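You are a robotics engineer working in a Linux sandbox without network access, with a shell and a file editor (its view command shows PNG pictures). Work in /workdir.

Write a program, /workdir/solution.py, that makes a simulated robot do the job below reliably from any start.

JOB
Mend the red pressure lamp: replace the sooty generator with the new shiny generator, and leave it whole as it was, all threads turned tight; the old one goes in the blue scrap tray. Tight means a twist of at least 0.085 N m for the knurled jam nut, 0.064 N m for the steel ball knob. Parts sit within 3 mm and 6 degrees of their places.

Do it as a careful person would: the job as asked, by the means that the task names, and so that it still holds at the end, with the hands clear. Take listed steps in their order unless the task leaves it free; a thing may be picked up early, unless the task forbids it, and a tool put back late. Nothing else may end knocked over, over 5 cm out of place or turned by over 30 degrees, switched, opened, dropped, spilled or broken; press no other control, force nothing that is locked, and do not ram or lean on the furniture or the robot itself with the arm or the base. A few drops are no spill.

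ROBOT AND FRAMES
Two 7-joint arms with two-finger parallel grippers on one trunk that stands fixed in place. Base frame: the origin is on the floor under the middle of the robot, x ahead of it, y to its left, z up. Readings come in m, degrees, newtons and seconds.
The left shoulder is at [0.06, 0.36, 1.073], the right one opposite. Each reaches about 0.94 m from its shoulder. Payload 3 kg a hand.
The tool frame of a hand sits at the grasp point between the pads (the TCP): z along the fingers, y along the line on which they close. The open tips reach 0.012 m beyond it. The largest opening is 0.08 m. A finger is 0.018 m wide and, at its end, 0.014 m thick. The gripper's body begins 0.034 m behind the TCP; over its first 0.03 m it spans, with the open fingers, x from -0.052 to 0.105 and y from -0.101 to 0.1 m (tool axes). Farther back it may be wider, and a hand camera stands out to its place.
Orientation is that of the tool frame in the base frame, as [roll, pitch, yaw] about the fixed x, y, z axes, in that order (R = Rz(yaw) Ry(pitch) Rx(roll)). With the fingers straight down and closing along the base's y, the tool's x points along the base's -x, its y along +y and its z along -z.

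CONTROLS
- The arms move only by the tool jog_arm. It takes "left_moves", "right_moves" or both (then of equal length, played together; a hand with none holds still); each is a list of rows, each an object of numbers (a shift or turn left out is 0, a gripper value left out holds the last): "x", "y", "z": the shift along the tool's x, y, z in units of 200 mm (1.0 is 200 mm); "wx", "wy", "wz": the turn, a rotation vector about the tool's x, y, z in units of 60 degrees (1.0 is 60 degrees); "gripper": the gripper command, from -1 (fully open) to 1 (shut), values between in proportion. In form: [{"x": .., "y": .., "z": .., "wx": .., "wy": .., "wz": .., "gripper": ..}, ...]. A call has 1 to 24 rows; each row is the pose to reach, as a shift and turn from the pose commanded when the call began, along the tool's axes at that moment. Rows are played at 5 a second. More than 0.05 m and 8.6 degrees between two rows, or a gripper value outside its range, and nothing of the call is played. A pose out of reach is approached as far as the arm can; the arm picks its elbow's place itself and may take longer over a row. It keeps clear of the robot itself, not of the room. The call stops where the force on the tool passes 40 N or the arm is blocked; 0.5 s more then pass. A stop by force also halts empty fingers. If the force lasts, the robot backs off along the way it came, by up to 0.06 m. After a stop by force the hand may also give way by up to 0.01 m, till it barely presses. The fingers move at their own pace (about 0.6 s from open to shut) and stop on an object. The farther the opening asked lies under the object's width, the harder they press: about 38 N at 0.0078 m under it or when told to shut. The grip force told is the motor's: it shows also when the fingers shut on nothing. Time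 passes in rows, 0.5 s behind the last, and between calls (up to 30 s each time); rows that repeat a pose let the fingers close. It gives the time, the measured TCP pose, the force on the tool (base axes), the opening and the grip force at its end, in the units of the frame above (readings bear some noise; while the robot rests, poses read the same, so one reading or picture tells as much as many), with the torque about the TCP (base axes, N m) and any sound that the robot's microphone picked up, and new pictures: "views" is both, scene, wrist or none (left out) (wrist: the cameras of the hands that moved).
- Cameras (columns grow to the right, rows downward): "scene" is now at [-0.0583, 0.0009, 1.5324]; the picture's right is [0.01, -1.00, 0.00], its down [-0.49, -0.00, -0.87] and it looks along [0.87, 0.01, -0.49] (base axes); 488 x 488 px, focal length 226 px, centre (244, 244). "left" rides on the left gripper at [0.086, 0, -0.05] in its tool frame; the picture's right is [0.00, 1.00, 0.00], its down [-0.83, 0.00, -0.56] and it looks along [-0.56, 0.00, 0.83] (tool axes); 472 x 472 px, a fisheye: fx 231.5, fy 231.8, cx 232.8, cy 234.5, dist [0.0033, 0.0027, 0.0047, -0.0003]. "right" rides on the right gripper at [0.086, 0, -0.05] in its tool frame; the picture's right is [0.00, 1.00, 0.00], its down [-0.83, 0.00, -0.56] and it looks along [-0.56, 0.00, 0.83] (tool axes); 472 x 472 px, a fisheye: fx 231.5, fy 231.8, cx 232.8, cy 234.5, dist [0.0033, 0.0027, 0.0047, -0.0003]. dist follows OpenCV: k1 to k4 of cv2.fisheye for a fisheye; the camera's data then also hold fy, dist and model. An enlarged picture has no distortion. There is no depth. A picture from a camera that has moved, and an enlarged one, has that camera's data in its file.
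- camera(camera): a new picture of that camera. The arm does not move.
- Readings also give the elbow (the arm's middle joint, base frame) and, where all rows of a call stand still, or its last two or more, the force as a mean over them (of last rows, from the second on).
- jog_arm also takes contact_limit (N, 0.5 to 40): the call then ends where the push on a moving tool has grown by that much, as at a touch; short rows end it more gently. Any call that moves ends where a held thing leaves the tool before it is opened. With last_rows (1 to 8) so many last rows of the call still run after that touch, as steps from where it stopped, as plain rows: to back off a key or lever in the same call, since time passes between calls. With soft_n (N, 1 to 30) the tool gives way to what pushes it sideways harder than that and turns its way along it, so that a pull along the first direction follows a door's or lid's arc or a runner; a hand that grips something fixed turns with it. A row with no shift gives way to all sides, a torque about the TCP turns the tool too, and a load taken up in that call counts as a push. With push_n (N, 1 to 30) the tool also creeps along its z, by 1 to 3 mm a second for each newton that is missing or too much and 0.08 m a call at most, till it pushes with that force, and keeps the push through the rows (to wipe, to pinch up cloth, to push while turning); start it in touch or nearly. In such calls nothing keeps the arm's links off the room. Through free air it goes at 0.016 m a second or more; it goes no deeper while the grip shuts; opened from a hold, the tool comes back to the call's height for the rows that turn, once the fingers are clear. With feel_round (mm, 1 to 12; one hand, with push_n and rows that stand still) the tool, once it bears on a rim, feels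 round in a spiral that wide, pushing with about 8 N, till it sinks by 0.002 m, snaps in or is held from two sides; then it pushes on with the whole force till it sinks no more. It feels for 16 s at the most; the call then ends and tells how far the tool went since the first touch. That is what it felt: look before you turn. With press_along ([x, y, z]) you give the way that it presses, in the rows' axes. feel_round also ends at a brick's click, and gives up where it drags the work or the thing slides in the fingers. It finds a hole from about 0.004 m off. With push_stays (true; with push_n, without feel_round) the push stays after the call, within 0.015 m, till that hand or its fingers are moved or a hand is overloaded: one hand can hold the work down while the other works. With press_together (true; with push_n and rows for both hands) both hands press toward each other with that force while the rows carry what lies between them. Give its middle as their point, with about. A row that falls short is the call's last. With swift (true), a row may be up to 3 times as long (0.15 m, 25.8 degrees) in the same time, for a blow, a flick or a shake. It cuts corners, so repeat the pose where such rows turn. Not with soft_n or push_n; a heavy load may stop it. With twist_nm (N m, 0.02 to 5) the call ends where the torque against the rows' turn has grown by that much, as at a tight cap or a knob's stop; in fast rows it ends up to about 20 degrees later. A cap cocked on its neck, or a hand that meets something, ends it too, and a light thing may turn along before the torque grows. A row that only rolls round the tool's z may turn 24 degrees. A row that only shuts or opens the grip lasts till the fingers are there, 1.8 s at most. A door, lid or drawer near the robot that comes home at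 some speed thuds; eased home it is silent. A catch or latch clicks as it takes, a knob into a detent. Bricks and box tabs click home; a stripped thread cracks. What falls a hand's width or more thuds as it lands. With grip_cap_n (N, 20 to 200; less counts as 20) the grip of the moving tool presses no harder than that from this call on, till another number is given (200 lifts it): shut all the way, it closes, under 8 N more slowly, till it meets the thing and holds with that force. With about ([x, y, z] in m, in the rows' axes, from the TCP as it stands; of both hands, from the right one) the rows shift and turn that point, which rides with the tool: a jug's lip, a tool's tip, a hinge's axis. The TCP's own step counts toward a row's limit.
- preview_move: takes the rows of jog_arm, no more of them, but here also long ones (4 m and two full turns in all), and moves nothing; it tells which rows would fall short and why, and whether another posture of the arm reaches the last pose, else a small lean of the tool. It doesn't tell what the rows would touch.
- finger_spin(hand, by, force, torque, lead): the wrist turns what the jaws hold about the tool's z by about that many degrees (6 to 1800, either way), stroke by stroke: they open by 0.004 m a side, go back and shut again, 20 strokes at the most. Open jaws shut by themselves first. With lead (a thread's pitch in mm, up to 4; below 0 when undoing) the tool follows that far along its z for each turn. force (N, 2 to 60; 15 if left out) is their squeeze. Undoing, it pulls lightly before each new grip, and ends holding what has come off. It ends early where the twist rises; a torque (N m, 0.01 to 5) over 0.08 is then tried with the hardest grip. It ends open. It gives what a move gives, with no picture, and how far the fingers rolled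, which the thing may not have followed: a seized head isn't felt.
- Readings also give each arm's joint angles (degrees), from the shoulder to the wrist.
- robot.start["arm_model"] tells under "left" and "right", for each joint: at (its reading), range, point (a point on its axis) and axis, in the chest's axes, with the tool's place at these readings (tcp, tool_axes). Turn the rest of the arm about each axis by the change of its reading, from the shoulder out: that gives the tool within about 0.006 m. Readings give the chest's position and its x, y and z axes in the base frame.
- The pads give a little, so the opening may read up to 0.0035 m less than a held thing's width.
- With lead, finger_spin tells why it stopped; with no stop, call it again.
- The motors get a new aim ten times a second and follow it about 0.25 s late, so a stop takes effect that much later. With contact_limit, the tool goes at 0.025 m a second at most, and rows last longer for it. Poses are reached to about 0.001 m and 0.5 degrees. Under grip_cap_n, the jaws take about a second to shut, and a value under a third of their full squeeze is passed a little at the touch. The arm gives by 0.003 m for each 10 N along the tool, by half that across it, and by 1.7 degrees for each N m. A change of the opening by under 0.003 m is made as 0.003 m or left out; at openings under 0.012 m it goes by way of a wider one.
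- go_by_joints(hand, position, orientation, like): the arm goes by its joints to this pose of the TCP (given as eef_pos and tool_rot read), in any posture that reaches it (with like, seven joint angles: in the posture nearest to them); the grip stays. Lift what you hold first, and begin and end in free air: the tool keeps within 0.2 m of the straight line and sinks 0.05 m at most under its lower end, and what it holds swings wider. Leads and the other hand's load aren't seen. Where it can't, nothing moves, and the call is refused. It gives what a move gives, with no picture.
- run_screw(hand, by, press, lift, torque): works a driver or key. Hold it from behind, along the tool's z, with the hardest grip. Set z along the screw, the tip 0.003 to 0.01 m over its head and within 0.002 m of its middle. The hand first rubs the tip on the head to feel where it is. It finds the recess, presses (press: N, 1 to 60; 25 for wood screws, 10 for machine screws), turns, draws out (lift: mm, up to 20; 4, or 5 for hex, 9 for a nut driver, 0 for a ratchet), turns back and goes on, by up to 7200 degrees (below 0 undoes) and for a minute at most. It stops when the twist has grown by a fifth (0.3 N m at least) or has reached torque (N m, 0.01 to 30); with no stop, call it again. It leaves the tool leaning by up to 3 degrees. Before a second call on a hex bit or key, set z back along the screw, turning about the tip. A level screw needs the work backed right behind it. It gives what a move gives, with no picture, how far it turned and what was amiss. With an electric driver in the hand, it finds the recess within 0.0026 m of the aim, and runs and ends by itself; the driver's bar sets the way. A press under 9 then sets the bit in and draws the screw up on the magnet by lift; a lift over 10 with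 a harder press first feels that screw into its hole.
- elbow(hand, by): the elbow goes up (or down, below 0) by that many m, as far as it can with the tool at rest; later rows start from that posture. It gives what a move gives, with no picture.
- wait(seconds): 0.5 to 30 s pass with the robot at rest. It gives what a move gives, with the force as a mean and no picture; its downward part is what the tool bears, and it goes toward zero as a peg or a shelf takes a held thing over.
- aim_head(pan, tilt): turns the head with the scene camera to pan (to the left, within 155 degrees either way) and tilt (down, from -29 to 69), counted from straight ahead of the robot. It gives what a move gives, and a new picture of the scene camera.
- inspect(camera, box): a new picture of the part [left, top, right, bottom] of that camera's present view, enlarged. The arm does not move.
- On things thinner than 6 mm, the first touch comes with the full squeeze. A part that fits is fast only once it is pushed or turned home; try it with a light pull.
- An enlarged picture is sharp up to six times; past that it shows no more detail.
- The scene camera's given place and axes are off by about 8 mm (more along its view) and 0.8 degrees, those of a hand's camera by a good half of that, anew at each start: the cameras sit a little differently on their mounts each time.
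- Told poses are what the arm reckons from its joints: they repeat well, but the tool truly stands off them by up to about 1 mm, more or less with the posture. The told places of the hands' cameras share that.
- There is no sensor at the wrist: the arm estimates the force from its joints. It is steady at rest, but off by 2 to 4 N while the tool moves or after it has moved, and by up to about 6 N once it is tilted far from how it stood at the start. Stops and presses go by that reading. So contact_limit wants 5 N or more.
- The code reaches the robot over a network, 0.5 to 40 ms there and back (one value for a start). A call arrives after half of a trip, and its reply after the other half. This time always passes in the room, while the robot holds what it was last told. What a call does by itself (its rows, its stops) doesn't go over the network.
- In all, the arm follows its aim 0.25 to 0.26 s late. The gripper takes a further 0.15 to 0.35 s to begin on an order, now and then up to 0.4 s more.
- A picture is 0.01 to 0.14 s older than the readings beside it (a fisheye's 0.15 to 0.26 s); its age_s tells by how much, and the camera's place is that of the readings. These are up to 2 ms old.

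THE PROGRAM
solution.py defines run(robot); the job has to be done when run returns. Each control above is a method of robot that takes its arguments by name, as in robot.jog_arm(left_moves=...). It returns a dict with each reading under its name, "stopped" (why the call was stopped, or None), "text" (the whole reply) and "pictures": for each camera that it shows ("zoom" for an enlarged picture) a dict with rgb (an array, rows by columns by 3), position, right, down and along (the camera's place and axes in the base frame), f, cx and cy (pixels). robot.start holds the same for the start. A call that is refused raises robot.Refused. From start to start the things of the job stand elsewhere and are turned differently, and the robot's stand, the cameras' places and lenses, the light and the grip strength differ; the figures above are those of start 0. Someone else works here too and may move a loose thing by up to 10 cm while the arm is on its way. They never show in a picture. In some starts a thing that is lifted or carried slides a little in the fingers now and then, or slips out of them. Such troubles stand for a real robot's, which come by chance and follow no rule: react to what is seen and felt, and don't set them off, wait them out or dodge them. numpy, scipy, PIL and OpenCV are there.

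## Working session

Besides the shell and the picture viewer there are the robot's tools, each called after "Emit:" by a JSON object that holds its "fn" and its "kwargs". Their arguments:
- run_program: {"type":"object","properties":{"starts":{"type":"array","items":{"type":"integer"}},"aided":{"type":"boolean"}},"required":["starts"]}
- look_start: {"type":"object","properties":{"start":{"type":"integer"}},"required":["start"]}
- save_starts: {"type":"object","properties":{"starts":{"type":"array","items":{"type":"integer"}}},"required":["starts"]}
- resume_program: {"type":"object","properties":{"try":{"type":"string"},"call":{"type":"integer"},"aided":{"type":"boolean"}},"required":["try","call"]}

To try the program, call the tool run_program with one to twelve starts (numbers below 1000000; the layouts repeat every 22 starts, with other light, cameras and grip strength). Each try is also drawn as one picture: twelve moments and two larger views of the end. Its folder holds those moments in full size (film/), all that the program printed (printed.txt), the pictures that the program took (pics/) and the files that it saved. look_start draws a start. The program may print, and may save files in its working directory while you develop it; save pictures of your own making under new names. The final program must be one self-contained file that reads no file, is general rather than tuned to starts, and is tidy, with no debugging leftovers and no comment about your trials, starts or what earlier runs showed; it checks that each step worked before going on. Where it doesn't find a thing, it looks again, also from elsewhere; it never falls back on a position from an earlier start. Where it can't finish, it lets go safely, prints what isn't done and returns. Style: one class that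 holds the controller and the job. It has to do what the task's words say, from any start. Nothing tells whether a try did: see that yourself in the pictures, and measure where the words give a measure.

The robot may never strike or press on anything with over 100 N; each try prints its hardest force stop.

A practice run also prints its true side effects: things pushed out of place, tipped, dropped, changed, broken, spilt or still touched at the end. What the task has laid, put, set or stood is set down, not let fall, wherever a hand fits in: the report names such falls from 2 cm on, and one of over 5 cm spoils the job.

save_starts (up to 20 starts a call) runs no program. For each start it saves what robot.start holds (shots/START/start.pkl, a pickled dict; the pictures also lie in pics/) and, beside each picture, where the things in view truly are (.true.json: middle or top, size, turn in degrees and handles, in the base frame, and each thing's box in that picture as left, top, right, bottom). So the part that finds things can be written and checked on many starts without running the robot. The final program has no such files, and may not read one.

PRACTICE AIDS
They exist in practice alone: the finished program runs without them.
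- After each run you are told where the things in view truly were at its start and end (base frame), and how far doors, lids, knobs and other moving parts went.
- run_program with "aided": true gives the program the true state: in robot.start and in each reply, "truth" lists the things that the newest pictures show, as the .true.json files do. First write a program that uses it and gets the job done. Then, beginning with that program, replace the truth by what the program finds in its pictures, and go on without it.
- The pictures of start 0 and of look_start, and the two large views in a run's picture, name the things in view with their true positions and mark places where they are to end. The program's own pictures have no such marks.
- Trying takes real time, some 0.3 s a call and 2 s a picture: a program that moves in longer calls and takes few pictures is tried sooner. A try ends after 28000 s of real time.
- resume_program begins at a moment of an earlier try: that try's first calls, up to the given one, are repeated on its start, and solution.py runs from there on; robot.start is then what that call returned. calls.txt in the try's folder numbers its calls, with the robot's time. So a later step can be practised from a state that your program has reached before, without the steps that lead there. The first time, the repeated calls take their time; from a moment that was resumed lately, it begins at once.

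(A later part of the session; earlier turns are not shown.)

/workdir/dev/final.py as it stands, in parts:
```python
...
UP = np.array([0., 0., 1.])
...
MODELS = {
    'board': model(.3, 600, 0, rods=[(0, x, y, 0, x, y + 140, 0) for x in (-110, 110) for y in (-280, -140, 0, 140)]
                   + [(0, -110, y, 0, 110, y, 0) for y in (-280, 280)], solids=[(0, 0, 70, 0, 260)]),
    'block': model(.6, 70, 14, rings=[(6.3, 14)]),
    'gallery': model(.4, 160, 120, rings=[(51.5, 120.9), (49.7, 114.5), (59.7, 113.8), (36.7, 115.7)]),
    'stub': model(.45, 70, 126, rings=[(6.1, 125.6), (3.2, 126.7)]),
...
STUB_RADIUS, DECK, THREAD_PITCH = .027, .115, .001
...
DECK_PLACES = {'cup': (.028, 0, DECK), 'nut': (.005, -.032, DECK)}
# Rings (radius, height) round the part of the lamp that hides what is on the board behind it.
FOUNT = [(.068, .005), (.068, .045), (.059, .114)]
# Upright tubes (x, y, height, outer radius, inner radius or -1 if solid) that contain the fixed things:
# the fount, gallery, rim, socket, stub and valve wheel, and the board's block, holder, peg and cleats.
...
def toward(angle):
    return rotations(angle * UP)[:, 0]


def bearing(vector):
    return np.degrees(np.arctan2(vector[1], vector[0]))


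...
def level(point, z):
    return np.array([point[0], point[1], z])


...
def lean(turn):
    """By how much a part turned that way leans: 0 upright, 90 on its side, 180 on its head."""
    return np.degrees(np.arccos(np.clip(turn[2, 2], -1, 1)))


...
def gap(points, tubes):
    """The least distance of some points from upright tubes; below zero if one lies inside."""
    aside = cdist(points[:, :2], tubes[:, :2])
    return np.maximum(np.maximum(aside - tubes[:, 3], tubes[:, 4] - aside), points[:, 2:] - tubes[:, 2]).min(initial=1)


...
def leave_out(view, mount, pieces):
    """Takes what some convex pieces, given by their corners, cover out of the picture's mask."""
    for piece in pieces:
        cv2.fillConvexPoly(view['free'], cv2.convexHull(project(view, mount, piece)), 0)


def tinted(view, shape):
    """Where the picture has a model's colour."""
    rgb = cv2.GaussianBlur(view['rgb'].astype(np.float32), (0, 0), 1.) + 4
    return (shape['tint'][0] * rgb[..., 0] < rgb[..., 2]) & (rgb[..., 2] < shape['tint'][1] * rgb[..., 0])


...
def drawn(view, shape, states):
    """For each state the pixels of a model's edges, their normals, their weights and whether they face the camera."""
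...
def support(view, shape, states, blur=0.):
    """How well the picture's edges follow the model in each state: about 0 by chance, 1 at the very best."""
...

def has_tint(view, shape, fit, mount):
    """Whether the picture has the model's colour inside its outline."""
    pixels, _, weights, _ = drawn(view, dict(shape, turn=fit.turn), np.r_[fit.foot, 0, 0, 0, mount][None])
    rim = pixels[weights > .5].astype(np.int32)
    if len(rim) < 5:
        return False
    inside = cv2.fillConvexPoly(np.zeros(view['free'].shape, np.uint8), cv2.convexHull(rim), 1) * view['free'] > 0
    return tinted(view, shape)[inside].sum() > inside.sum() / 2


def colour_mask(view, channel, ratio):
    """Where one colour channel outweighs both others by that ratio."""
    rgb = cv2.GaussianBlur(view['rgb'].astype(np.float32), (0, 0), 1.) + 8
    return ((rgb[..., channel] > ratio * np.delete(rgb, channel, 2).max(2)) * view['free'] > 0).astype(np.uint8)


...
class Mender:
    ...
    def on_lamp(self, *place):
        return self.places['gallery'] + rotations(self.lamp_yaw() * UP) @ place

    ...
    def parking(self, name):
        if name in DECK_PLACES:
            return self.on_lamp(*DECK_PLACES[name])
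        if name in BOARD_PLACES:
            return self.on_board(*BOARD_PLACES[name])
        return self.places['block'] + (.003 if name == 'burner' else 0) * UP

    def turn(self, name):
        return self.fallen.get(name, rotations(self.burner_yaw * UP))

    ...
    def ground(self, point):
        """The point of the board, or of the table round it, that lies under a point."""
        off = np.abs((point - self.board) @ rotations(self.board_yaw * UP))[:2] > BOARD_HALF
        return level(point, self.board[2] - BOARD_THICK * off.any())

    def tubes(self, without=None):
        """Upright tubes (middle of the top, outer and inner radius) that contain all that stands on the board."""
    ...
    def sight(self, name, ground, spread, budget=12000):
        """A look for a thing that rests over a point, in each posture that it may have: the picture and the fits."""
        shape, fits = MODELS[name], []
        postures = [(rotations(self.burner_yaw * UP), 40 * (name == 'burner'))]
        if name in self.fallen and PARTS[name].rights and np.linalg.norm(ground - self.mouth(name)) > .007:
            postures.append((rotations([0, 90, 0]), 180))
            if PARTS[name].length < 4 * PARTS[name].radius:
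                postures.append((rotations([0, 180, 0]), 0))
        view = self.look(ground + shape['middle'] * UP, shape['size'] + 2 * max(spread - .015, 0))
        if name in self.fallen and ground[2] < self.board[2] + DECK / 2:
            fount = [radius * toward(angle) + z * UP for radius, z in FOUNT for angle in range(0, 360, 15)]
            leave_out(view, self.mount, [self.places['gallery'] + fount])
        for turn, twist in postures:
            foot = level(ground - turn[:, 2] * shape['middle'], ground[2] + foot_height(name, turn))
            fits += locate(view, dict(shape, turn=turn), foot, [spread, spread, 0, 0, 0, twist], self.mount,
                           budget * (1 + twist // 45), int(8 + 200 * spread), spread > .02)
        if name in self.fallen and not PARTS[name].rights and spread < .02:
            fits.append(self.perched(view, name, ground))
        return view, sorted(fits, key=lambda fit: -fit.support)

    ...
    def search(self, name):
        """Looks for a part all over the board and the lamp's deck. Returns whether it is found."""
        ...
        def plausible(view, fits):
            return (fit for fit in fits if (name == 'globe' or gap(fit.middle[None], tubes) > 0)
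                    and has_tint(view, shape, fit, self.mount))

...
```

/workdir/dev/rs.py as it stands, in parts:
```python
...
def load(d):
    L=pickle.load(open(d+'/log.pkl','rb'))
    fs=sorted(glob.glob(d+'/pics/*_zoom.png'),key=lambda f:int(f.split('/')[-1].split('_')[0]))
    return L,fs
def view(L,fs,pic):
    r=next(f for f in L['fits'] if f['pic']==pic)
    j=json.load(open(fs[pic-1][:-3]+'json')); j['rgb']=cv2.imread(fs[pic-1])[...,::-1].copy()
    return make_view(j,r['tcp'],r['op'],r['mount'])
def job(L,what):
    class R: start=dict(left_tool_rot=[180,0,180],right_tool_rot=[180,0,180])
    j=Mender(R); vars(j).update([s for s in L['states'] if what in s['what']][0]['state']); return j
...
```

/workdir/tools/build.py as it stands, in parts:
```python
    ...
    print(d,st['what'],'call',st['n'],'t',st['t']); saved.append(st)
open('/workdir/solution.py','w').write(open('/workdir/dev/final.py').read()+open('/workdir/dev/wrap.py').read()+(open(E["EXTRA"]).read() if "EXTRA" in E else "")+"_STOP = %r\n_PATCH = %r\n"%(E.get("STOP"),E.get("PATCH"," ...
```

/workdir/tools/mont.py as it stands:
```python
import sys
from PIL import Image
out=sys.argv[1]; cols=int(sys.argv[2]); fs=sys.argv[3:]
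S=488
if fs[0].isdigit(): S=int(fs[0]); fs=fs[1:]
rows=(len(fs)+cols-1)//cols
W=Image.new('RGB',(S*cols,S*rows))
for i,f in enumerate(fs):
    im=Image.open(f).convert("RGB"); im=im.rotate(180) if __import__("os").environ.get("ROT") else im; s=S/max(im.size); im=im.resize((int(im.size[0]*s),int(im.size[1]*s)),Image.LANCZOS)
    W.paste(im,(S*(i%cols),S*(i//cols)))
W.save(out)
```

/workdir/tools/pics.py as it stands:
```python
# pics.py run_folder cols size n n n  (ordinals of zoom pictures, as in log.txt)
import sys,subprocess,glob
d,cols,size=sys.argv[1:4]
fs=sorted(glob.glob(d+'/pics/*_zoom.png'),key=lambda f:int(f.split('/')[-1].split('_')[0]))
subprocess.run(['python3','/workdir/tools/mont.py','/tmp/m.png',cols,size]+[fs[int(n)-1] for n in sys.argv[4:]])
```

```bash
cd /workdir; cut -c1-200 runs/047_start18/log.txt | grep -v " 9[0-9][0-9]" | head -70; ls runs/047_start18/pics | tr '\n' ' '
```

```text
===== tighten the jam nut call 353 cpu 1
   see 355 pic 1 nut  [5.8, -30.0, 115.0] sup 0.16  moved [-4.6, -3.0, 0.0]  err [32.9, 89.8, 118.8] true yaw 56.0 tilt 90
   see 355 pic 1 nut  [21.4, -4.7, 125.4] sup 0.30 lean 90 az -131 moved [31.0, 22.2, 0.0]  err [48.4, 115.0, 129.2] true yaw 56.0 tilt 90
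   see 355 pic 1 nut  [13.6, -31.8, 145.0] sup 0.14 lean 180 az 0 moved [3.2, -4.8, 0.0]  err [40.6, 87.9, 148.8] true yaw 56.0 tilt 90
356 718.2 jog_ l 3  [10.1, -27.0, 299.4] -110 F [-2, -1, 0] op 30.7 0 q [35, 52, -4, 39, -41, 97, -80] 
357 719.9 jog_ l 6  [-80.1, -57.0, 300.1] -150 F [-1, 0, 1] op 30.7 0 q [26, 15, 7, 95, -33, 59, -103] 
358 720.6 jog_ l 1  [-79.1, -57.4, 300.3] -150 F [-1, 0, 1] op 30.7 0 q [26, 16, 7, 94, -33, 60, -103] 
   see 360 pic 2 nut  [3.0, -22.8, 115.0] sup 0.16  moved [-7.5, 4.2, 0.0]  err [30.0, 97.0, 118.8] true yaw 56.0 tilt 90
   see 360 pic 2 nut  [1.6, -48.0, 125.4] sup 0.29 lean 90 az 82 moved [11.1, -21.0, 0.0]  err [28.6, 71.7, 129.2] true yaw 56.0 tilt 90
   see 360 pic 2 nut  [14.5, -33.5, 145.0] sup 0.16 lean 180 az 0 moved [4.1, -6.5, 0.0]  err [41.5, 86.3, 148.8] true yaw 56.0 tilt 90
   see 361 pic 3 nut  [-23.1, -109.5, 0.0] sup 0.43  moved [-24.4, 110.5, 0.0]  err [3.9, 10.3, 3.8] true yaw 56.0 tilt 90
   see 361 pic 3 nut  [-35.0, -132.6, 10.4] sup 0.65 lean 90 az 56 moved [-16.3, 87.4, 0.0]  err [-8.0, -12.9, 14.2] true yaw 56.0 tilt 90
   see 361 pic 3 nut  [-23.3, -110.2, 30.0] sup 0.43 lean 180 az 0 moved [-24.5, 109.8, 0.0]  err [3.8, 9.6, 33.8] true yaw 56.0 tilt 90
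   see 362 pic 4 nut  [-21.7, -111.7, 0.0] sup 0.26  moved [2.2, 4.3, 0.0]  err [5.4, 8.0, 3.8] true yaw 56.0 tilt 90
   see 362 pic 4 nut  [-34.7, -132.4, 10.4] sup 0.52 lean 90 az 56 moved [9.2, -16.4, 0.0]  err [-7.7, -12.7, 14.2] true yaw 56.0 tilt 90
   see 362 pic 4 nut  [-25.9, -108.0, 30.0] sup 0.26 lean 180 az 0 moved [-2.1, 8.0, 0.0]  err [1.1, 11.8, 33.8] true yaw 56.0 tilt 90
   see 363 pic 5 nut  [-33.5, -126.9, 0.0] sup 0.28  moved [-4.2, -2.7, 0.0]  err [-6.4, -7.2, 3.8] true yaw 56.0 tilt 90
   see 363 pic 5 nut  [-18.2, -107.7, 10.4] sup 0.49 lean 90 az -124 moved [31.0, 16.5, 0.0]  err [8.8, 12.0, 14.2] true yaw 56.0 tilt 90
   see 363 pic 5 nut  [-33.4, -123.8, 30.0] sup 0.26 lean 180 az 0 moved [-4.2, 0.4, 0.0]  err [-6.4, -4.0, 33.8] true yaw 56.0 tilt 90
   see 364 pic 6 nut  [-21.5, -113.7, 0.0] sup 0.25  moved [1.7, -4.3, 0.0]  err [5.6, 6.0, 3.8] true yaw 56.0 tilt 90
   see 364 pic 6 nut  [-34.8, -132.5, 10.4] sup 0.49 lean 90 az 56 moved [8.4, -23.0, 0.0]  err [-7.8, -12.7, 14.2] true yaw 56.0 tilt 90
   see 364 pic 6 nut  [-23.3, -109.3, 30.0] sup 0.27 lean 180 az 0 moved [-0.1, 0.2, 0.0]  err [3.8, 10.5, 33.8] true yaw 56.0 tilt 90
   see 365 pic 7 nut  [-59.5, 126.8, 0.0] sup 0.40  moved [-59.5, 126.8, 0.0]  err [-32.5, 246.5, 3.8] true yaw 56.0 tilt 90
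   see 365 pic 7 nut  [-34.8, -132.4, 10.4] sup 0.59 lean 90 az 56 moved [-14.8, -132.4, 0.0]  err [-7.8, -12.6, 14.2] true yaw 56.0 tilt 90
   see 365 pic 7 nut  [-59.3, 123.6, 30.0] sup 0.46 lean 180 az 0 moved [-59.3, 123.6, 0.0]  err [-32.3, 243.4, 33.8] true yaw 56.0 tilt 90
   see 366 pic 8 nut  [-21.6, -114.0, 0.0] sup 0.26  moved [2.2, 1.8, 0.0]  err [5.4, 5.8, 3.8] true yaw 56.0 tilt 90
   see 366 pic 8 nut  [-34.8, -132.4, 10.4] sup 0.51 lean 90 az 56 moved [9.0, -16.6, 0.0]  err [-7.8, -12.6, 14.2] true yaw 56.0 tilt 90
   see 366 pic 8 nut  [-22.9, -110.4, 30.0] sup 0.27 lean 180 az 0 moved [0.9, 5.3, 0.0]  err [4.1, 9.3, 33.8] true yaw 56.0 tilt 90
   see 367 pic 9 nut  [-33.5, -126.9, 0.0] sup 0.27  moved [-4.1, -2.7, 0.0]  err [-6.5, -7.2, 3.8] true yaw 56.0 tilt 90
   see 367 pic 9 nut  [-18.2, -107.8, 10.4] sup 0.50 lean 90 az -124 moved [31.1, 16.4, 0.0]  err [8.8, 12.0, 14.2] true yaw 56.0 tilt 90
   see 367 pic 9 nut  [-33.3, -123.8, 30.0] sup 0.26 lean 180 az 0 moved [-4.0, 0.4, 0.0]  err [-6.3, -4.1, 33.8] true yaw 56.0 tilt 90
   see 368 pic 10 nut  [-21.2, -113.8, 0.0] sup 0.23  moved [2.1, -3.5, 0.0]  err [5.8, 5.9, 3.8] true yaw 56.0 tilt 90
   see 368 pic 10 nut  [-34.8, -132.5, 10.4] sup 0.49 lean 90 az 56 moved [8.6, -22.2, 0.0]  err [-7.8, -12.7, 14.2] true yaw 56.0 tilt 90
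   see 368 pic 10 nut  [-25.9, -108.4, 30.0] sup 0.28 lean 180 az 0 moved [-2.5, 1.9, 0.0]  err [1.1, 11.3, 33.8] true yaw 56.0 tilt 90
   see 369 pic 11 nut  [72.2, 167.8, 0.0] sup 0.53  moved [73.5, -52.2, 0.0]  err [99.2, 287.5, 3.8] true yaw 56.0 tilt 90
   see 369 pic 11 nut  [14.8, 206.3, 10.4] sup 0.56 lean 90 az 168 moved [36.1, -13.7, 0.0]  err [41.8, 326.0, 14.2] true yaw 56.0 tilt 90
   see 369 pic 11 nut  [-75.2, 185.2, 30.0] sup 0.57 lean 180 az 0 moved [-73.9, -34.8, 0.0]  err [-48.1, 305.0, 33.8] true yaw 56.0 tilt 90
   see 370 pic 12 nut  [44.4, 209.4, 0.0] sup 0.38  moved [0.6, 1.6, 0.0]  err [71.4, 329.2, 3.8] true yaw 56.0 tilt 90
   see 370 pic 12 nut  [18.2, 219.3, 10.4] sup 0.46 lean 90 az -10 moved [-5.7, 11.5, 0.0]  err [45.2, 339.1, 14.2] true yaw 56.0 tilt 90
   see 370 pic 12 nut  [44.2, 209.2, 30.0] sup 0.36 lean 180 az 0 moved [0.4, 1.4, 0.0]  err [71.2, 329.0, 33.8] true yaw 56.0 tilt 90
   see 371 pic 13 nut  [47.9, 223.9, 0.0] sup 0.19  moved [-8.1, 7.3, 0.0]  err [75.0, 343.6, 3.8] true yaw 56.0 tilt 90
   see 371 pic 13 nut  [35.7, 218.5, 10.4] sup 0.47 lean 90 az -13 moved [-0.3, 1.9, 0.0]  err [62.8, 338.2, 14.2] true yaw 56.0 tilt 90
   see 371 pic 13 nut  [50.0, 224.0, 30.0] sup 0.15 lean 180 az 0 moved [-6.0, 7.5, 0.0]  err [77.0, 343.8, 33.8] true yaw 56.0 tilt 90
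   see 372 pic 14 nut  [44.3, 209.5, 0.0] sup 0.38  moved [-0.3, -0.7, 0.0]  err [71.3, 329.3, 3.8] true yaw 56.0 tilt 90
   see 372 pic 14 nut  [20.6, 219.4, 10.4] sup 0.45 lean 90 az -10 moved [-4.0, 9.2, 0.0]  err [47.6, 339.2, 14.2] true yaw 56.0 tilt 90
   see 372 pic 14 nut  [44.2, 209.3, 30.0] sup 0.35 lean 180 az 0 moved [-0.4, -0.8, 0.0]  err [71.2, 329.1, 33.8] true yaw 56.0 tilt 90
   see 373 pic 15 nut  [1.1, 2.5, 115.0] sup 0.45  moved [0.7, -1.7, 0.0]  err [28.2, 122.3, 118.8] true yaw 56.0 tilt 90
   see 373 pic 15 nut  [-60.1, -50.9, 125.4] sup 0.50 lean 90 az 39 moved [-40.5, -55.1, 0.0]  err [-33.1, 68.9, 129.2] true yaw 56.0 tilt 90
   see 373 pic 15 nut  [-6.1, 0.2, 145.0] sup 0.42 lean 180 az 0 moved [-6.5, -4.1, 0.0]  err [20.9, 119.9, 148.8] true yaw 56.0 tilt 90
374 743.3 jog_ l 10  [-9.2, -145.6, 299.8] -98 F [-1, -1, 1] op 30.7 0 q [37, 49, 1, 41, -30, 84, -55] 
375 744.4 jog_ l 3  [-9.7, -147.3, 300.6] -99 F [-1, -1, 1] op 30.7 0 q [37, 49, 1, 40, -30, 85, -56] 
   see 377 pic 16 nut  [18.8, -34.2, 115.0] sup 0.20  moved [8.4, -7.2, 0.0]  err [45.8, 85.6, 118.8] true yaw 56.0 tilt 90
   see 377 pic 16 nut  [21.4, -46.2, 125.4] sup 0.46 lean 90 az 121 moved [31.0, -19.2, 0.0]  err [48.4, 73.6, 129.2] true yaw 56.0 tilt 90
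   see 377 pic 16 nut  [16.9, -35.3, 145.0] sup 0.16 lean 180 az 0 moved [6.5, -8.3, 0.0]  err [43.9, 84.5, 148.8] true yaw 56.0 tilt 90
   see 378 pic 17 nut  [-54.1, -139.0, 0.0] sup 0.38  moved [-55.4, 81.0, 0.0]  err [-27.1, -19.2, 3.8] true yaw 56.0 tilt 90
   see 378 pic 17 nut  [-18.7, -107.8, 10.4] sup 0.60 lean 90 az -123 moved [0.0, 112.2, 0.0]  err [8.4, 11.9, 14.2] true yaw 56.0 tilt 90
   see 378 pic 17 nut  [-24.4, -113.8, 30.0] sup 0.35 lean 180 az 0 moved [-25.7, 106.2, 0.0]  err [2.6, 6.0, 33.8] true yaw 56.0 tilt 90
   see 379 pic 18 nut  [-21.5, -117.5, 0.0] sup 0.25  moved [8.2, 7.1, 0.0]  err [5.6, 2.3, 3.8] true yaw 56.0 tilt 90
   see 379 pic 18 nut  [-35.4, -132.9, 10.4] sup 0.55 lean 90 az 56 moved [14.3, -8.4, 0.0]  err [-8.3, -13.2, 14.2] true yaw 56.0 tilt 90
   see 379 pic 18 nut  [-33.9, -124.9, 30.0] sup 0.24 lean 180 az 0 moved [-4.2, -0.4, 0.0]  err [-6.9, -5.1, 33.8] true yaw 56.0 tilt 90
   see 380 pic 19 nut  [-24.7, -113.8, 0.0] sup 0.30  moved [0.1, 3.4, 0.0]  err [2.3, 6.0, 3.8] true yaw 56.0 tilt 90
   see 380 pic 19 nut  [-35.3, -133.0, 10.4] sup 0.55 lean 90 az 56 moved [9.5, -15.8, 0.0]  err [-8.3, -13.2, 14.2] true yaw 56.0 tilt 90
   see 380 pic 19 nut  [-25.2, -113.8, 30.0] sup 0.25 lean 180 az 0 moved [-0.4, 3.4, 0.0]  err [1.8, 6.0, 33.8] true yaw 56.0 tilt 90
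   see 381 pic 20 nut  [-34.4, -128.1, 0.0] sup 0.27  moved [-0.2, -7.2, 0.0]  err [-7.4, -8.3, 3.8] true yaw 56.0 tilt 90
   see 381 pic 20 nut  [-18.7, -108.2, 10.4] sup 0.46 lean 90 az -124 moved [35.6, 12.6, 0.0]  err [8.4, 11.6, 14.2] true yaw 56.0 tilt 90
   see 381 pic 20 nut  [-34.2, -124.9, 30.0] sup 0.26 lean 180 az 0 moved [0.0, -4.1, 0.0]  err [-7.2, -5.1, 33.8] true yaw 56.0 tilt 90
   see 382 pic 21 nut  [-36.7, -49.1, 0.0] sup 0.60  moved [-36.7, -49.1, 0.0]  err [-9.7, 70.6, 3.8] true yaw 56.0 tilt 90
   see 382 pic 21 nut  [5.9, -39.7, 10.4] sup 0.73 lean 90 az -79 moved [25.9, -39.7, 0.0]  err [32.9, 80.0, 14.2] true yaw 56.0 tilt 90
   see 382 pic 21 nut  [-42.8, -42.7, 30.0] sup 0.64 lean 180 az 0 moved [-42.8, -42.7, 0.0]  err [-15.8, 77.0, 33.8] true yaw 56.0 tilt 90
   see 383 pic 22 nut  [-22.3, -116.2, 0.0] sup 0.24  moved [7.3, 8.0, 0.0]  err [4.7, 3.5, 3.8] true yaw 56.0 tilt 90
385_zoom.json 385_zoom.png 390_zoom.json 390_zoom.png 391_zoom.json 391_zoom.png 392_zoom.json 392_zoom.png 393_zoom.json 393_zoom.png 394_zoom.json 394_zoom.png 395_zoom.json 395_zoom.png 396_zoom.json 396_zoom.png 397_zoom.json 397_zoom.png 398_zoom.json 398_zoom.png 399_zoom.json 399_zoom.png 400_zoom.json 400_zoom.png 401_zoom.json 401_zoom.png 402_zoom.json 402_zoom.png 404_zoom.json 404_zoom.png 408_zoom.json 408_zoom.png 409_zoom.json 409_zoom.png 410_zoom.json 410_zoom.png 411_zoom.json 411_zoom.png 412_zoom.json 412_zoom.png 413_zoom.json 413_zoom.png 414_zoom.json 414_zoom.png 415_zoom.json 415_zoom.png 416_zoom.json 416_zoom.png 417_zoom.json 417_zoom.png 418_zoom.json 418_zoom.png 419_zoom.json 419_zoom.png 420_zoom.json 420_zoom.png 421_zoom.json 421_zoom.png 422_zoom.json 422_zoom.png 423_zoom.json 423_zoom.png 424_zoom.json 424_zoom.png 
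```

```bash
cd /workdir; tail -12 runs/047_start18/log.txt | cut -c1-150; python3 tools/pics.py runs/047_start18 3 500 3 4 19 17 21 28
```

```text
TROUBLE RuntimeError('the hand has no room round the nut')
   see 392 pic 31 nut  [43.1, 224.9, 0.0] sup 0.59  moved [0.0, 0.0, 0.0]  err [70.1, 344.7, 3.8] true yaw 56.0 tilt 90
   see 392 pic 31 nut  [14.7, 225.6, 10.4] sup 0.49 lean 90 az -8 moved [-8.5, 0.7, 0.0]  err [41.7, 345.3, 14.2] true yaw 56.0 tilt 90
   see 392 pic 31 nut  [43.0, 224.9, 30.0] sup 0.40 lean 180 az 0 moved [-0.1, 0.0, 0.0]  err [70.1, 344.7, 33.8] true yaw 56.0 tilt 90
TROUBLE RuntimeError('the hand has no room round the nut')
   see 393 pic 32 nut  [43.1, 224.9, 0.0] sup 0.59  moved [0.0, 0.0, 0.0]  err [70.1, 344.7, 3.8] true yaw 56.0 tilt 90
   see 393 pic 32 nut  [14.7, 225.6, 10.4] sup 0.50 lean 90 az -8 moved [-8.4, 0.7, 0.0]  err [41.7, 345.4, 14.2] true yaw 56.0 tilt 90
   see 393 pic 32 nut  [43.1, 225.0, 30.0] sup 0.41 lean 180 az 0 moved [-0.0, 0.0, 0.0]  err [70.1, 344.7, 33.8] true yaw 56.0 tilt 90
TROUBLE RuntimeError('the hand has no room round the nut')
394 768.4 jog_ l 3  [-9.1, -147.8, 360.2] -98 F [0, 0, 0] op 30.7 0 q [37, 44, 1, 42, -31, 81, -54] 
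395 770.5 jog_ l 8  [-142.5, 128.6, 361.2] -60 F [0, -1, 0] op 30.7 0 q [16, 0, -3, 100, 0, 80, -47] 
396 771.2 jog_ l 1  [-140.8, 129.8, 360.8] -60 F [-1, -1, 0] op 30.7 0 q [16, 1, -3, 100, 0, 80, -48] 
```

View /tmp/m.png

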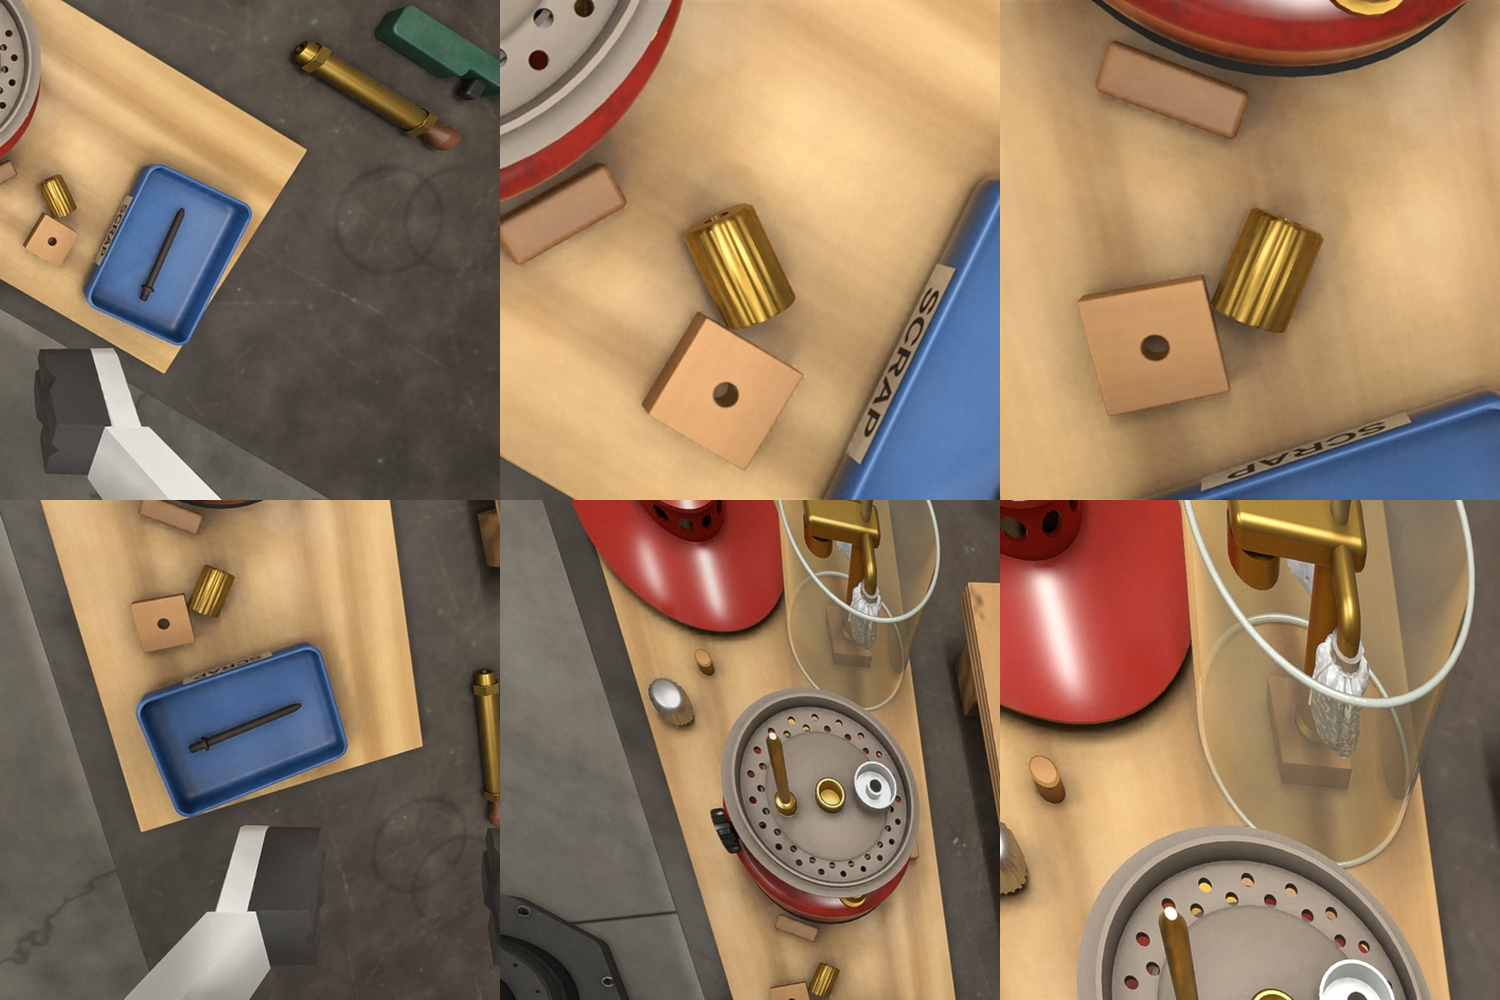

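```bash
cd /workdir; cat > /tmp/cases.py <<'E'
import sys; sys.path.insert(0,'/workdir/dev')
from rs import *
import re
for d,name in (('043_start0','knob'),('043_start1','knob'),('043_start2','knob'),('043_start4','knob'),('043_start8','cup'),('043_start9','cup'),('043_start11','nut'),('043_start14','new generator'),('043_start16','old generator'),('047_start18','nut')):
    L,fs=load('runs/'+d); T=open('runs/'+d+'/log.txt').read().split('\n')
    i=[k for k,l in enumerate(T) if 'slipped' in l and name in l]; i=i[-1] if i else 0
    n0=int(next(l for l in T[i:] if l.strip().startswith('see')).split()[1]); B=L['states'][-1]['state']['board']
    rs={r['pic']:r for r in L['fits'] if r['name']==name and r['n']>=n0 and not r['held']}
    tl=[re.search(r'true yaw (\S+) tilt (\S+)',l).groups() for l in T[i:] if 'true yaw' in l and name in l]
    tr=[np.round((r['true']-B)*1000).astype(int).tolist() for r in rs.values() if r['true'] is not None]
    print(d,name,'wide',[p for p,r in rs.items() if r['spread'][0]>.02],'n',len(rs),'true',tr[:1],tr[-1:],tl[:1],tl[-1:])
E
python3 /tmp/cases.py
```

```text
043_start0 knob wide [24, 28, 32] n 16 true [[-332, 525, -838]] [[-332, 525, -838]] [('7.0', '110')] [('7.0', '110')]
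043_start1 knob wide [17, 21, 25, 30, 34, 38] n 29 true [[-518, 473, -834]] [[-518, 473, -834]] [('245.0', '90')] [('245.0', '90')]
043_start2 knob wide [107, 111, 115, 123, 127, 131, 137, 141, 145] n 52 true [[-266, -369, -840]] [[-266, -369, -840]] [('216.0', '132')] [('216.0', '132')]
043_start4 knob wide [] n 3 true [[-86, 106, 0]] [[2, -3, 260]] [('-85.0', '0')] [('-9.0', '0')]
043_start8 cup wide [] n 5 true [[-26, 2, 146]] [[-26, 2, 146]] [('0.0', '0')] [('0.0', '0')]
043_start9 cup wide [] n 3 true [[22, -1, 115]] [[-29, 0, 146]] [('21.0', '0')] [('-4.0', '0')]
043_start11 nut wide [42, 43, 44, 48, 53, 54, 55, 59, 64, 68, 72, 76] n 42 true [[-4, -40, 113]] [[-4, -40, 113]] [('102.0', '81')] [('102.0', '81')]
043_start14 new generator wide [] n 3 true [[-60, -135, 3]] [[-27, 0, 115]] [('0.0', '0')] [('3.0', '0')]
043_start16 old generator wide [44, 48, 52, 56] n 23 true [[-32, -91, -5]] [[-32, -91, -5]] [('-36.0', '92')] [('-36.0', '92')]
047_start18 nut wide [3, 7, 11, 15, 17, 21, 25, 29] n 32 true [[-27, -120, -4]] [[-27, -120, -4]] [('56.0', '90')] [('56.0', '90')]
```

```bash
cd /workdir; cp dev/final.py dev/final_v5.py; python3 - <<'E'
p='dev/final.py'; s=open(p).read()
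def rep(a,b):
    global s
    assert s.count(a)==1,(s.count(a),a)
    s=s.replace(a,b)
a=s.index('def has_tint('); b=s.index('def colour_mask(')
s=s[:a]+'''def stands_out(view, shape, fit, mount):
    """From 0 to 1, how well the inside of a model's outline shows as one thing of its colour on plain ground."""
    pixels, _, _, shows = drawn(view, dict(shape, turn=fit.turn), np.r_[fit.foot, 0, 0, 0, mount][None])
    rim = cv2.convexHull(np.clip(pixels[shows], -9e3, 9e3).astype(np.int32))
    outside = cv2.fillConvexPoly(np.ones(view['free'].shape, np.uint8), rim, 0)
    away = cv2.distanceTransform(outside, cv2.DIST_L2, 3) / np.sqrt(cv2.contourArea(rim) + 1)
    inside, around = ((view['free'] > 0) & zone for zone in (outside == 0, (.05 < away) & (away < .3)))
    if min(inside.sum(), around.sum()) < 30 or tinted(view, shape)[inside].mean() < .5:
        return 0.
    differs = np.abs(view['image'] - np.median(view['image'][around], axis=0)).max(2) > .25
    return max(differs[inside].mean() - differs[around].mean(), 0.)


'''+s[b:]
rep('''# Rings (radius, height) round the part of the lamp that hides what is on the board behind it.
FOUNT = [(.068, .005), (.068, .045), (.059, .114)]
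''','')
rep('''        if name in self.fallen and ground[2] < self.board[2] + DECK / 2:
            fount = [radius * toward(angle) + z * UP for radius, z in FOUNT for angle in range(0, 360, 15)]
            leave_out(view, self.mount, [self.places['gallery'] + fount])
''','''        if len(postures) > 1:
            ring = np.array([toward(angle) for angle in range(0, 360, 15)])
            leave_out(view, self.mount, [np.vstack([level(tube, z) + tube[3] * ring for z in (ground[2], tube[2])])
                                         for tube in self.tubes(name) if tube[2] > ground[2] + .005])
''')
s=s.replace('has_tint(view, shape, fit, self.mount)','stands_out(view, shape, fit, self.mount) > .4')
open(p,'w').write(s)
E
cat > dev/lost.py <<'E'
from rs import *
np.set_printoptions(suppress=True)
CASES={'n18':('047_start18','nut','tighten the jam'),'n11':('043_start11','nut','unscrew the jam'),'g16':('043_start16','old generator','scrap the'),
       'k0':('043_start0','knob','take off the knob'),'k1':('043_start1','knob','take off the knob'),'k2':('043_start2','knob','tighten the knob')}
def case(c):
    d,name,what=CASES[c]; L,fs=load('runs/'+d); j=job(L,what); j.held=dict(left=None,right=None); j.fallen={name:np.eye(3)}
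    if c=='n11': j.places['cup']=j.parking('cup')
    if c=='n18': j.tray=SimpleNamespace(middle=np.array([.732,-.108,.85]),yaw=-174+90)
    return L,fs,j,name
if __name__=='__main__':
  for c in sys.argv[1:]:
    L,fs,j,name=case(c); seen=set()
    for r in L['fits']:
        if r['name']!=name or r['held'] or r['pic'] in seen or r['spread'][0]<.02: continue
        seen.add(r['pic']); v=view(L,fs,r['pic']); j.look=lambda *a:v
        g=r['guess']; deck=g[2]>j.board[2]+.05; g=j.on_lamp(0,0,DECK) if deck else level(g,j.board[2])
        _,fits=j.sight(name,g,r['spread'][0],80000); tubes=j.tubes(name)
        out=[(f,stands_out(v,MODELS[name],f,j.mount)) for f in fits if gap(f.middle[None],tubes)>0]
        out=sorted(out,key=lambda o:-o[0].support-o[1])[:2]
        print(c,r['pic'],' | '.join('%s l%d a%d s%.2f o%.2f'%(np.round((f.middle-j.board)*1000).astype(int).tolist(),round(lean(f.turn)),bearing(f.turn[:,2]),f.support,o) for f,o in out))
E
OMP_NUM_THREADS=1 python3 dev/lost.py n18 g16 k0 k1 > /tmp/a.txt & OMP_NUM_THREADS=1 python3 dev/lost.py n11 k2 > /tmp/b.txt; wait; cat /tmp/a.txt /tmp/b.txt
```

```text
n18 3 [-24, -116, 10] l90 a56 s0.65 o0.81 | [-29, -124, 10] l90 a-123 s0.56 o0.81
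n18 7 [-24, -116, 10] l90 a56 s0.60 o0.81 | [-29, -124, 10] l90 a-123 s0.57 o0.81
n18 11 
n18 15 [-45, -38, 125] l90 a38 s0.50 o0.00 | [-42, -41, 125] l90 a47 s0.44 o0.00
n18 17 [-25, -117, 10] l90 a56 s0.68 o0.77 | [-30, -124, 10] l90 a-123 s0.63 o0.74
n18 21 [-24, -116, 10] l90 a56 s0.61 o0.74 | [-30, -124, 10] l90 a-123 s0.60 o0.74
n18 25 [-119, 205, 10] l90 a90 s0.38 o0.00 | [-108, 186, 10] l90 a-19 s0.37 o0.00
n18 29 [-4, -5, 125] l180 a0 s0.44 o0.00 | [-1, -6, 125] l180 a0 s0.41 o0.00
g16 44 [-30, -94, 4] l90 a-35 s0.76 o0.84 | [51, -266, 4] l90 a178 s0.44 o0.70
g16 48 [-36, -90, 4] l90 a144 s0.38 o0.75 | [-22, -99, 4] l90 a-35 s0.24 o0.68
g16 52 [-112, 192, 45] l0 a0 s0.21 o0.52 | [-111, 203, 45] l0 a0 s0.22 o0.46
g16 56 [-40, -44, 119] l90 a-37 s0.37 o0.10 | [1, -19, 119] l90 a113 s0.35 o0.11
k0 24 [17, -180, 12] l90 a19 s0.38 o0.49 | [18, -179, 12] l0 a0 s0.20 o0.47
k0 28 [-122, -106, 12] l90 a176 s0.47 o0.50 | [-121, -106, 12] l90 a0 s0.46 o0.52
k0 32 [-122, 140, 12] l90 a178 s0.66 o0.51 | [-122, 141, 12] l90 a-178 s0.63 o0.49
k1 17 [62, -210, 12] l90 a120 s0.49 o0.57 | [-122, -117, 12] l90 a179 s0.54 o0.00
k1 21 [-120, -95, 12] l90 a0 s0.64 o0.55 | [-121, -95, 12] l90 a177 s0.65 o0.52
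k1 25 [-119, 135, 12] l90 a0 s0.73 o0.57 | [-121, 140, 12] l90 a179 s0.58 o0.49
k1 30 [-21, -171, 12] l90 a-168 s0.50 o0.40 | [-120, -114, 12] l90 a177 s0.45 o0.27
k1 34 [-118, 83, 12] l90 a-1 s0.44 o0.32 | [-118, -130, 12] l90 a1 s0.51 o0.23
k1 38 [-120, 95, 12] l90 a-176 s0.54 o0.24 | [-120, 96, 12] l90 a177 s0.52 o0.24
n11 42 [-68, -120, 20] l0 a0 s0.44 o0.00 | [66, -260, 10] l90 a-179 s0.30 o0.00
n11 43 [-59, 124, 10] l180 a0 s0.51 o0.00 | [-68, -120, 20] l0 a0 s0.42 o0.00
n11 44 [-97, 177, 10] l180 a0 s0.38 o0.00 | [-98, 173, 10] l90 a-90 s0.24 o0.00
n11 48 [-5, -34, 125] l90 a100 s0.49 o0.72 | [-4, -44, 125] l90 a-81 s0.49 o0.71
n11 53 [63, -262, 10] l90 a0 s0.27 o0.00 | [65, -262, 10] l90 a179 s0.25 o0.00
n11 54 [77, -14, 10] l90 a-69 s0.33 o0.00 | [-58, 124, 10] l180 a0 s0.30 o0.00
n11 55 [-59, 119, 20] l0 a0 s0.34 o0.00 | [-59, 125, 10] l180 a0 s0.27 o0.00
n11 59 [-3, -43, 125] l90 a-80 s0.44 o0.74 | [-5, -35, 125] l90 a98 s0.44 o0.72
n11 64 [4, -105, 10] l90 a-172 s0.53 o0.88 | [4, -105, 10] l90 a-168 s0.40 o0.88
n11 68 [4, -104, 10] l90 a-172 s0.51 o0.86 | [14, -103, 10] l90 a12 s0.40 o0.89
n11 72 [-57, 128, 10] l180 a0 s0.43 o0.00 | [-53, 129, 20] l0 a0 s0.27 o0.00
n11 76 [-5, -36, 125] l90 a98 s0.46 o0.47 | [-7, -26, 125] l180 a0 s0.36 o0.55
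k2 107 [2, -196, 12] l90 a-147 s0.40 o0.23 | [-3, -179, 12] l90 a-145 s0.38 o0.23
k2 111 [-122, -100, 12] l90 a177 s0.50 o0.51 | [-122, -100, 12] l90 a179 s0.50 o0.50
k2 115 [-123, 142, 12] l90 a176 s0.56 o0.48 | [-62, 311, 12] l0 a0 s0.39 o0.21
k2 123 [-44, -155, 12] l90 a-173 s0.41 o0.28 | [-44, -155, 12] l90 a-172 s0.40 o0.29
k2 127 [-117, -86, 12] l90 a0 s0.56 o0.51 | [-119, -86, 12] l0 a0 s0.45 o0.50
k2 131 [-61, 293, 12] l90 a-174 s0.66 o0.57 | [-59, 300, 12] l90 a4 s0.65 o0.53
k2 137 [-112, -330, 12] l90 a56 s0.26 o0.00 | [56, -313, 12] l90 a-165 s0.26 o0.00
k2 141 [118, 120, 12] l90 a2 s0.29 o0.52 | [118, 119, 12] l0 a0 s0.33 o0.48
k2 145 [-118, 106, 12] l90 a-173 s0.26 o0.51 | [-117, 112, 12] l90 a162 s0.20 o0.44
```

```bash
cd /workdir; cat > /tmp/so.py <<'E'
import sys; sys.path.insert(0,'/workdir/dev')
from rs import *
import collections
R=collections.defaultdict(list)
for d in sorted(glob.glob('runs/045_*')):
    L,fs=load(d)
    if len(L['states'])<30: continue
    for r in L['fits']:
        n=r['name']
        if r['held'] or n not in ('knob','cup','nut','new generator'): continue
        st=[s for s in L['states'] if s['n']<=r['n']][-1]
        j=job(L,st['what']); vars(j).update(st['state']); j.held=dict(left=None,right=None)
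        if np.linalg.norm(r['foot']-j.parking(n))>.012: continue
        if n=='nut': j.places['cup']=j.parking('cup')
        v=view(L,fs,r['pic']); j.look=lambda *a:v; j.fallen={n:np.eye(3)}
        ring = np.array([toward(angle) for angle in range(0, 360, 15)]); g=r['foot']
        leave_out(v, j.mount, [np.vstack([level(t, z) + t[3] * ring for z in (g[2], t[2])]) for t in j.tubes(n) if t[2] > g[2] + .005])
        f=SimpleNamespace(foot=r['foot'],turn=np.eye(3))
        R[n,st['what']].append((stands_out(v,MODELS[n],f,j.mount),support(v,MODELS[n],np.r_[f.foot,0,0,0,j.mount][None])[0]))
for k,v in R.items(): v=np.array(v); print(k,np.round(np.sort(v[:,0]),2),'sup min %.2f'%v[:,1].min())
E
OMP_NUM_THREADS=1 python3 /tmp/so.py
```

```text
(no output)
```

```bash
cd /workdir; sed -i "s/len(L\['states'\])<30/len(L['states'])<20/" /tmp/so.py; OMP_NUM_THREADS=1 python3 /tmp/so.py
```

```text
('knob', 'take off the hood') [0.39 0.42 0.42 0.42 0.44 0.46 0.47 0.47 0.47 0.48 0.57] sup min 0.43
('cup', 'unscrew the jam nut') [0.1  0.1  0.11 0.11 0.14 0.14 0.15 0.16 0.18 0.18 0.18] sup min 0.75
('nut', 'scrap the sooty generator') [0.69 0.69 0.69 0.71 0.71 0.71 0.72 0.73 0.74 0.74 0.77] sup min 0.79
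('new generator', 'fit the new generator') [0.51 0.52 0.52 0.56 0.56 0.58 0.59 0.59 0.59 0.59 0.61] sup min 0.49
('nut', 'tighten the jam nut') [0.67 0.69 0.7  0.71 0.71 0.71 0.71 0.72 0.74 0.74 0.75] sup min 0.80
('cup', 'fit the cup') [0.14 0.15 0.15 0.16 0.18 0.18 0.18 0.18 0.19 0.19 0.28] sup min 0.73
('knob', 'tighten the knob') [0.4  0.4  0.42 0.42 0.42 0.45 0.47 0.48 0.49 0.49 0.51] sup min 0.44
```

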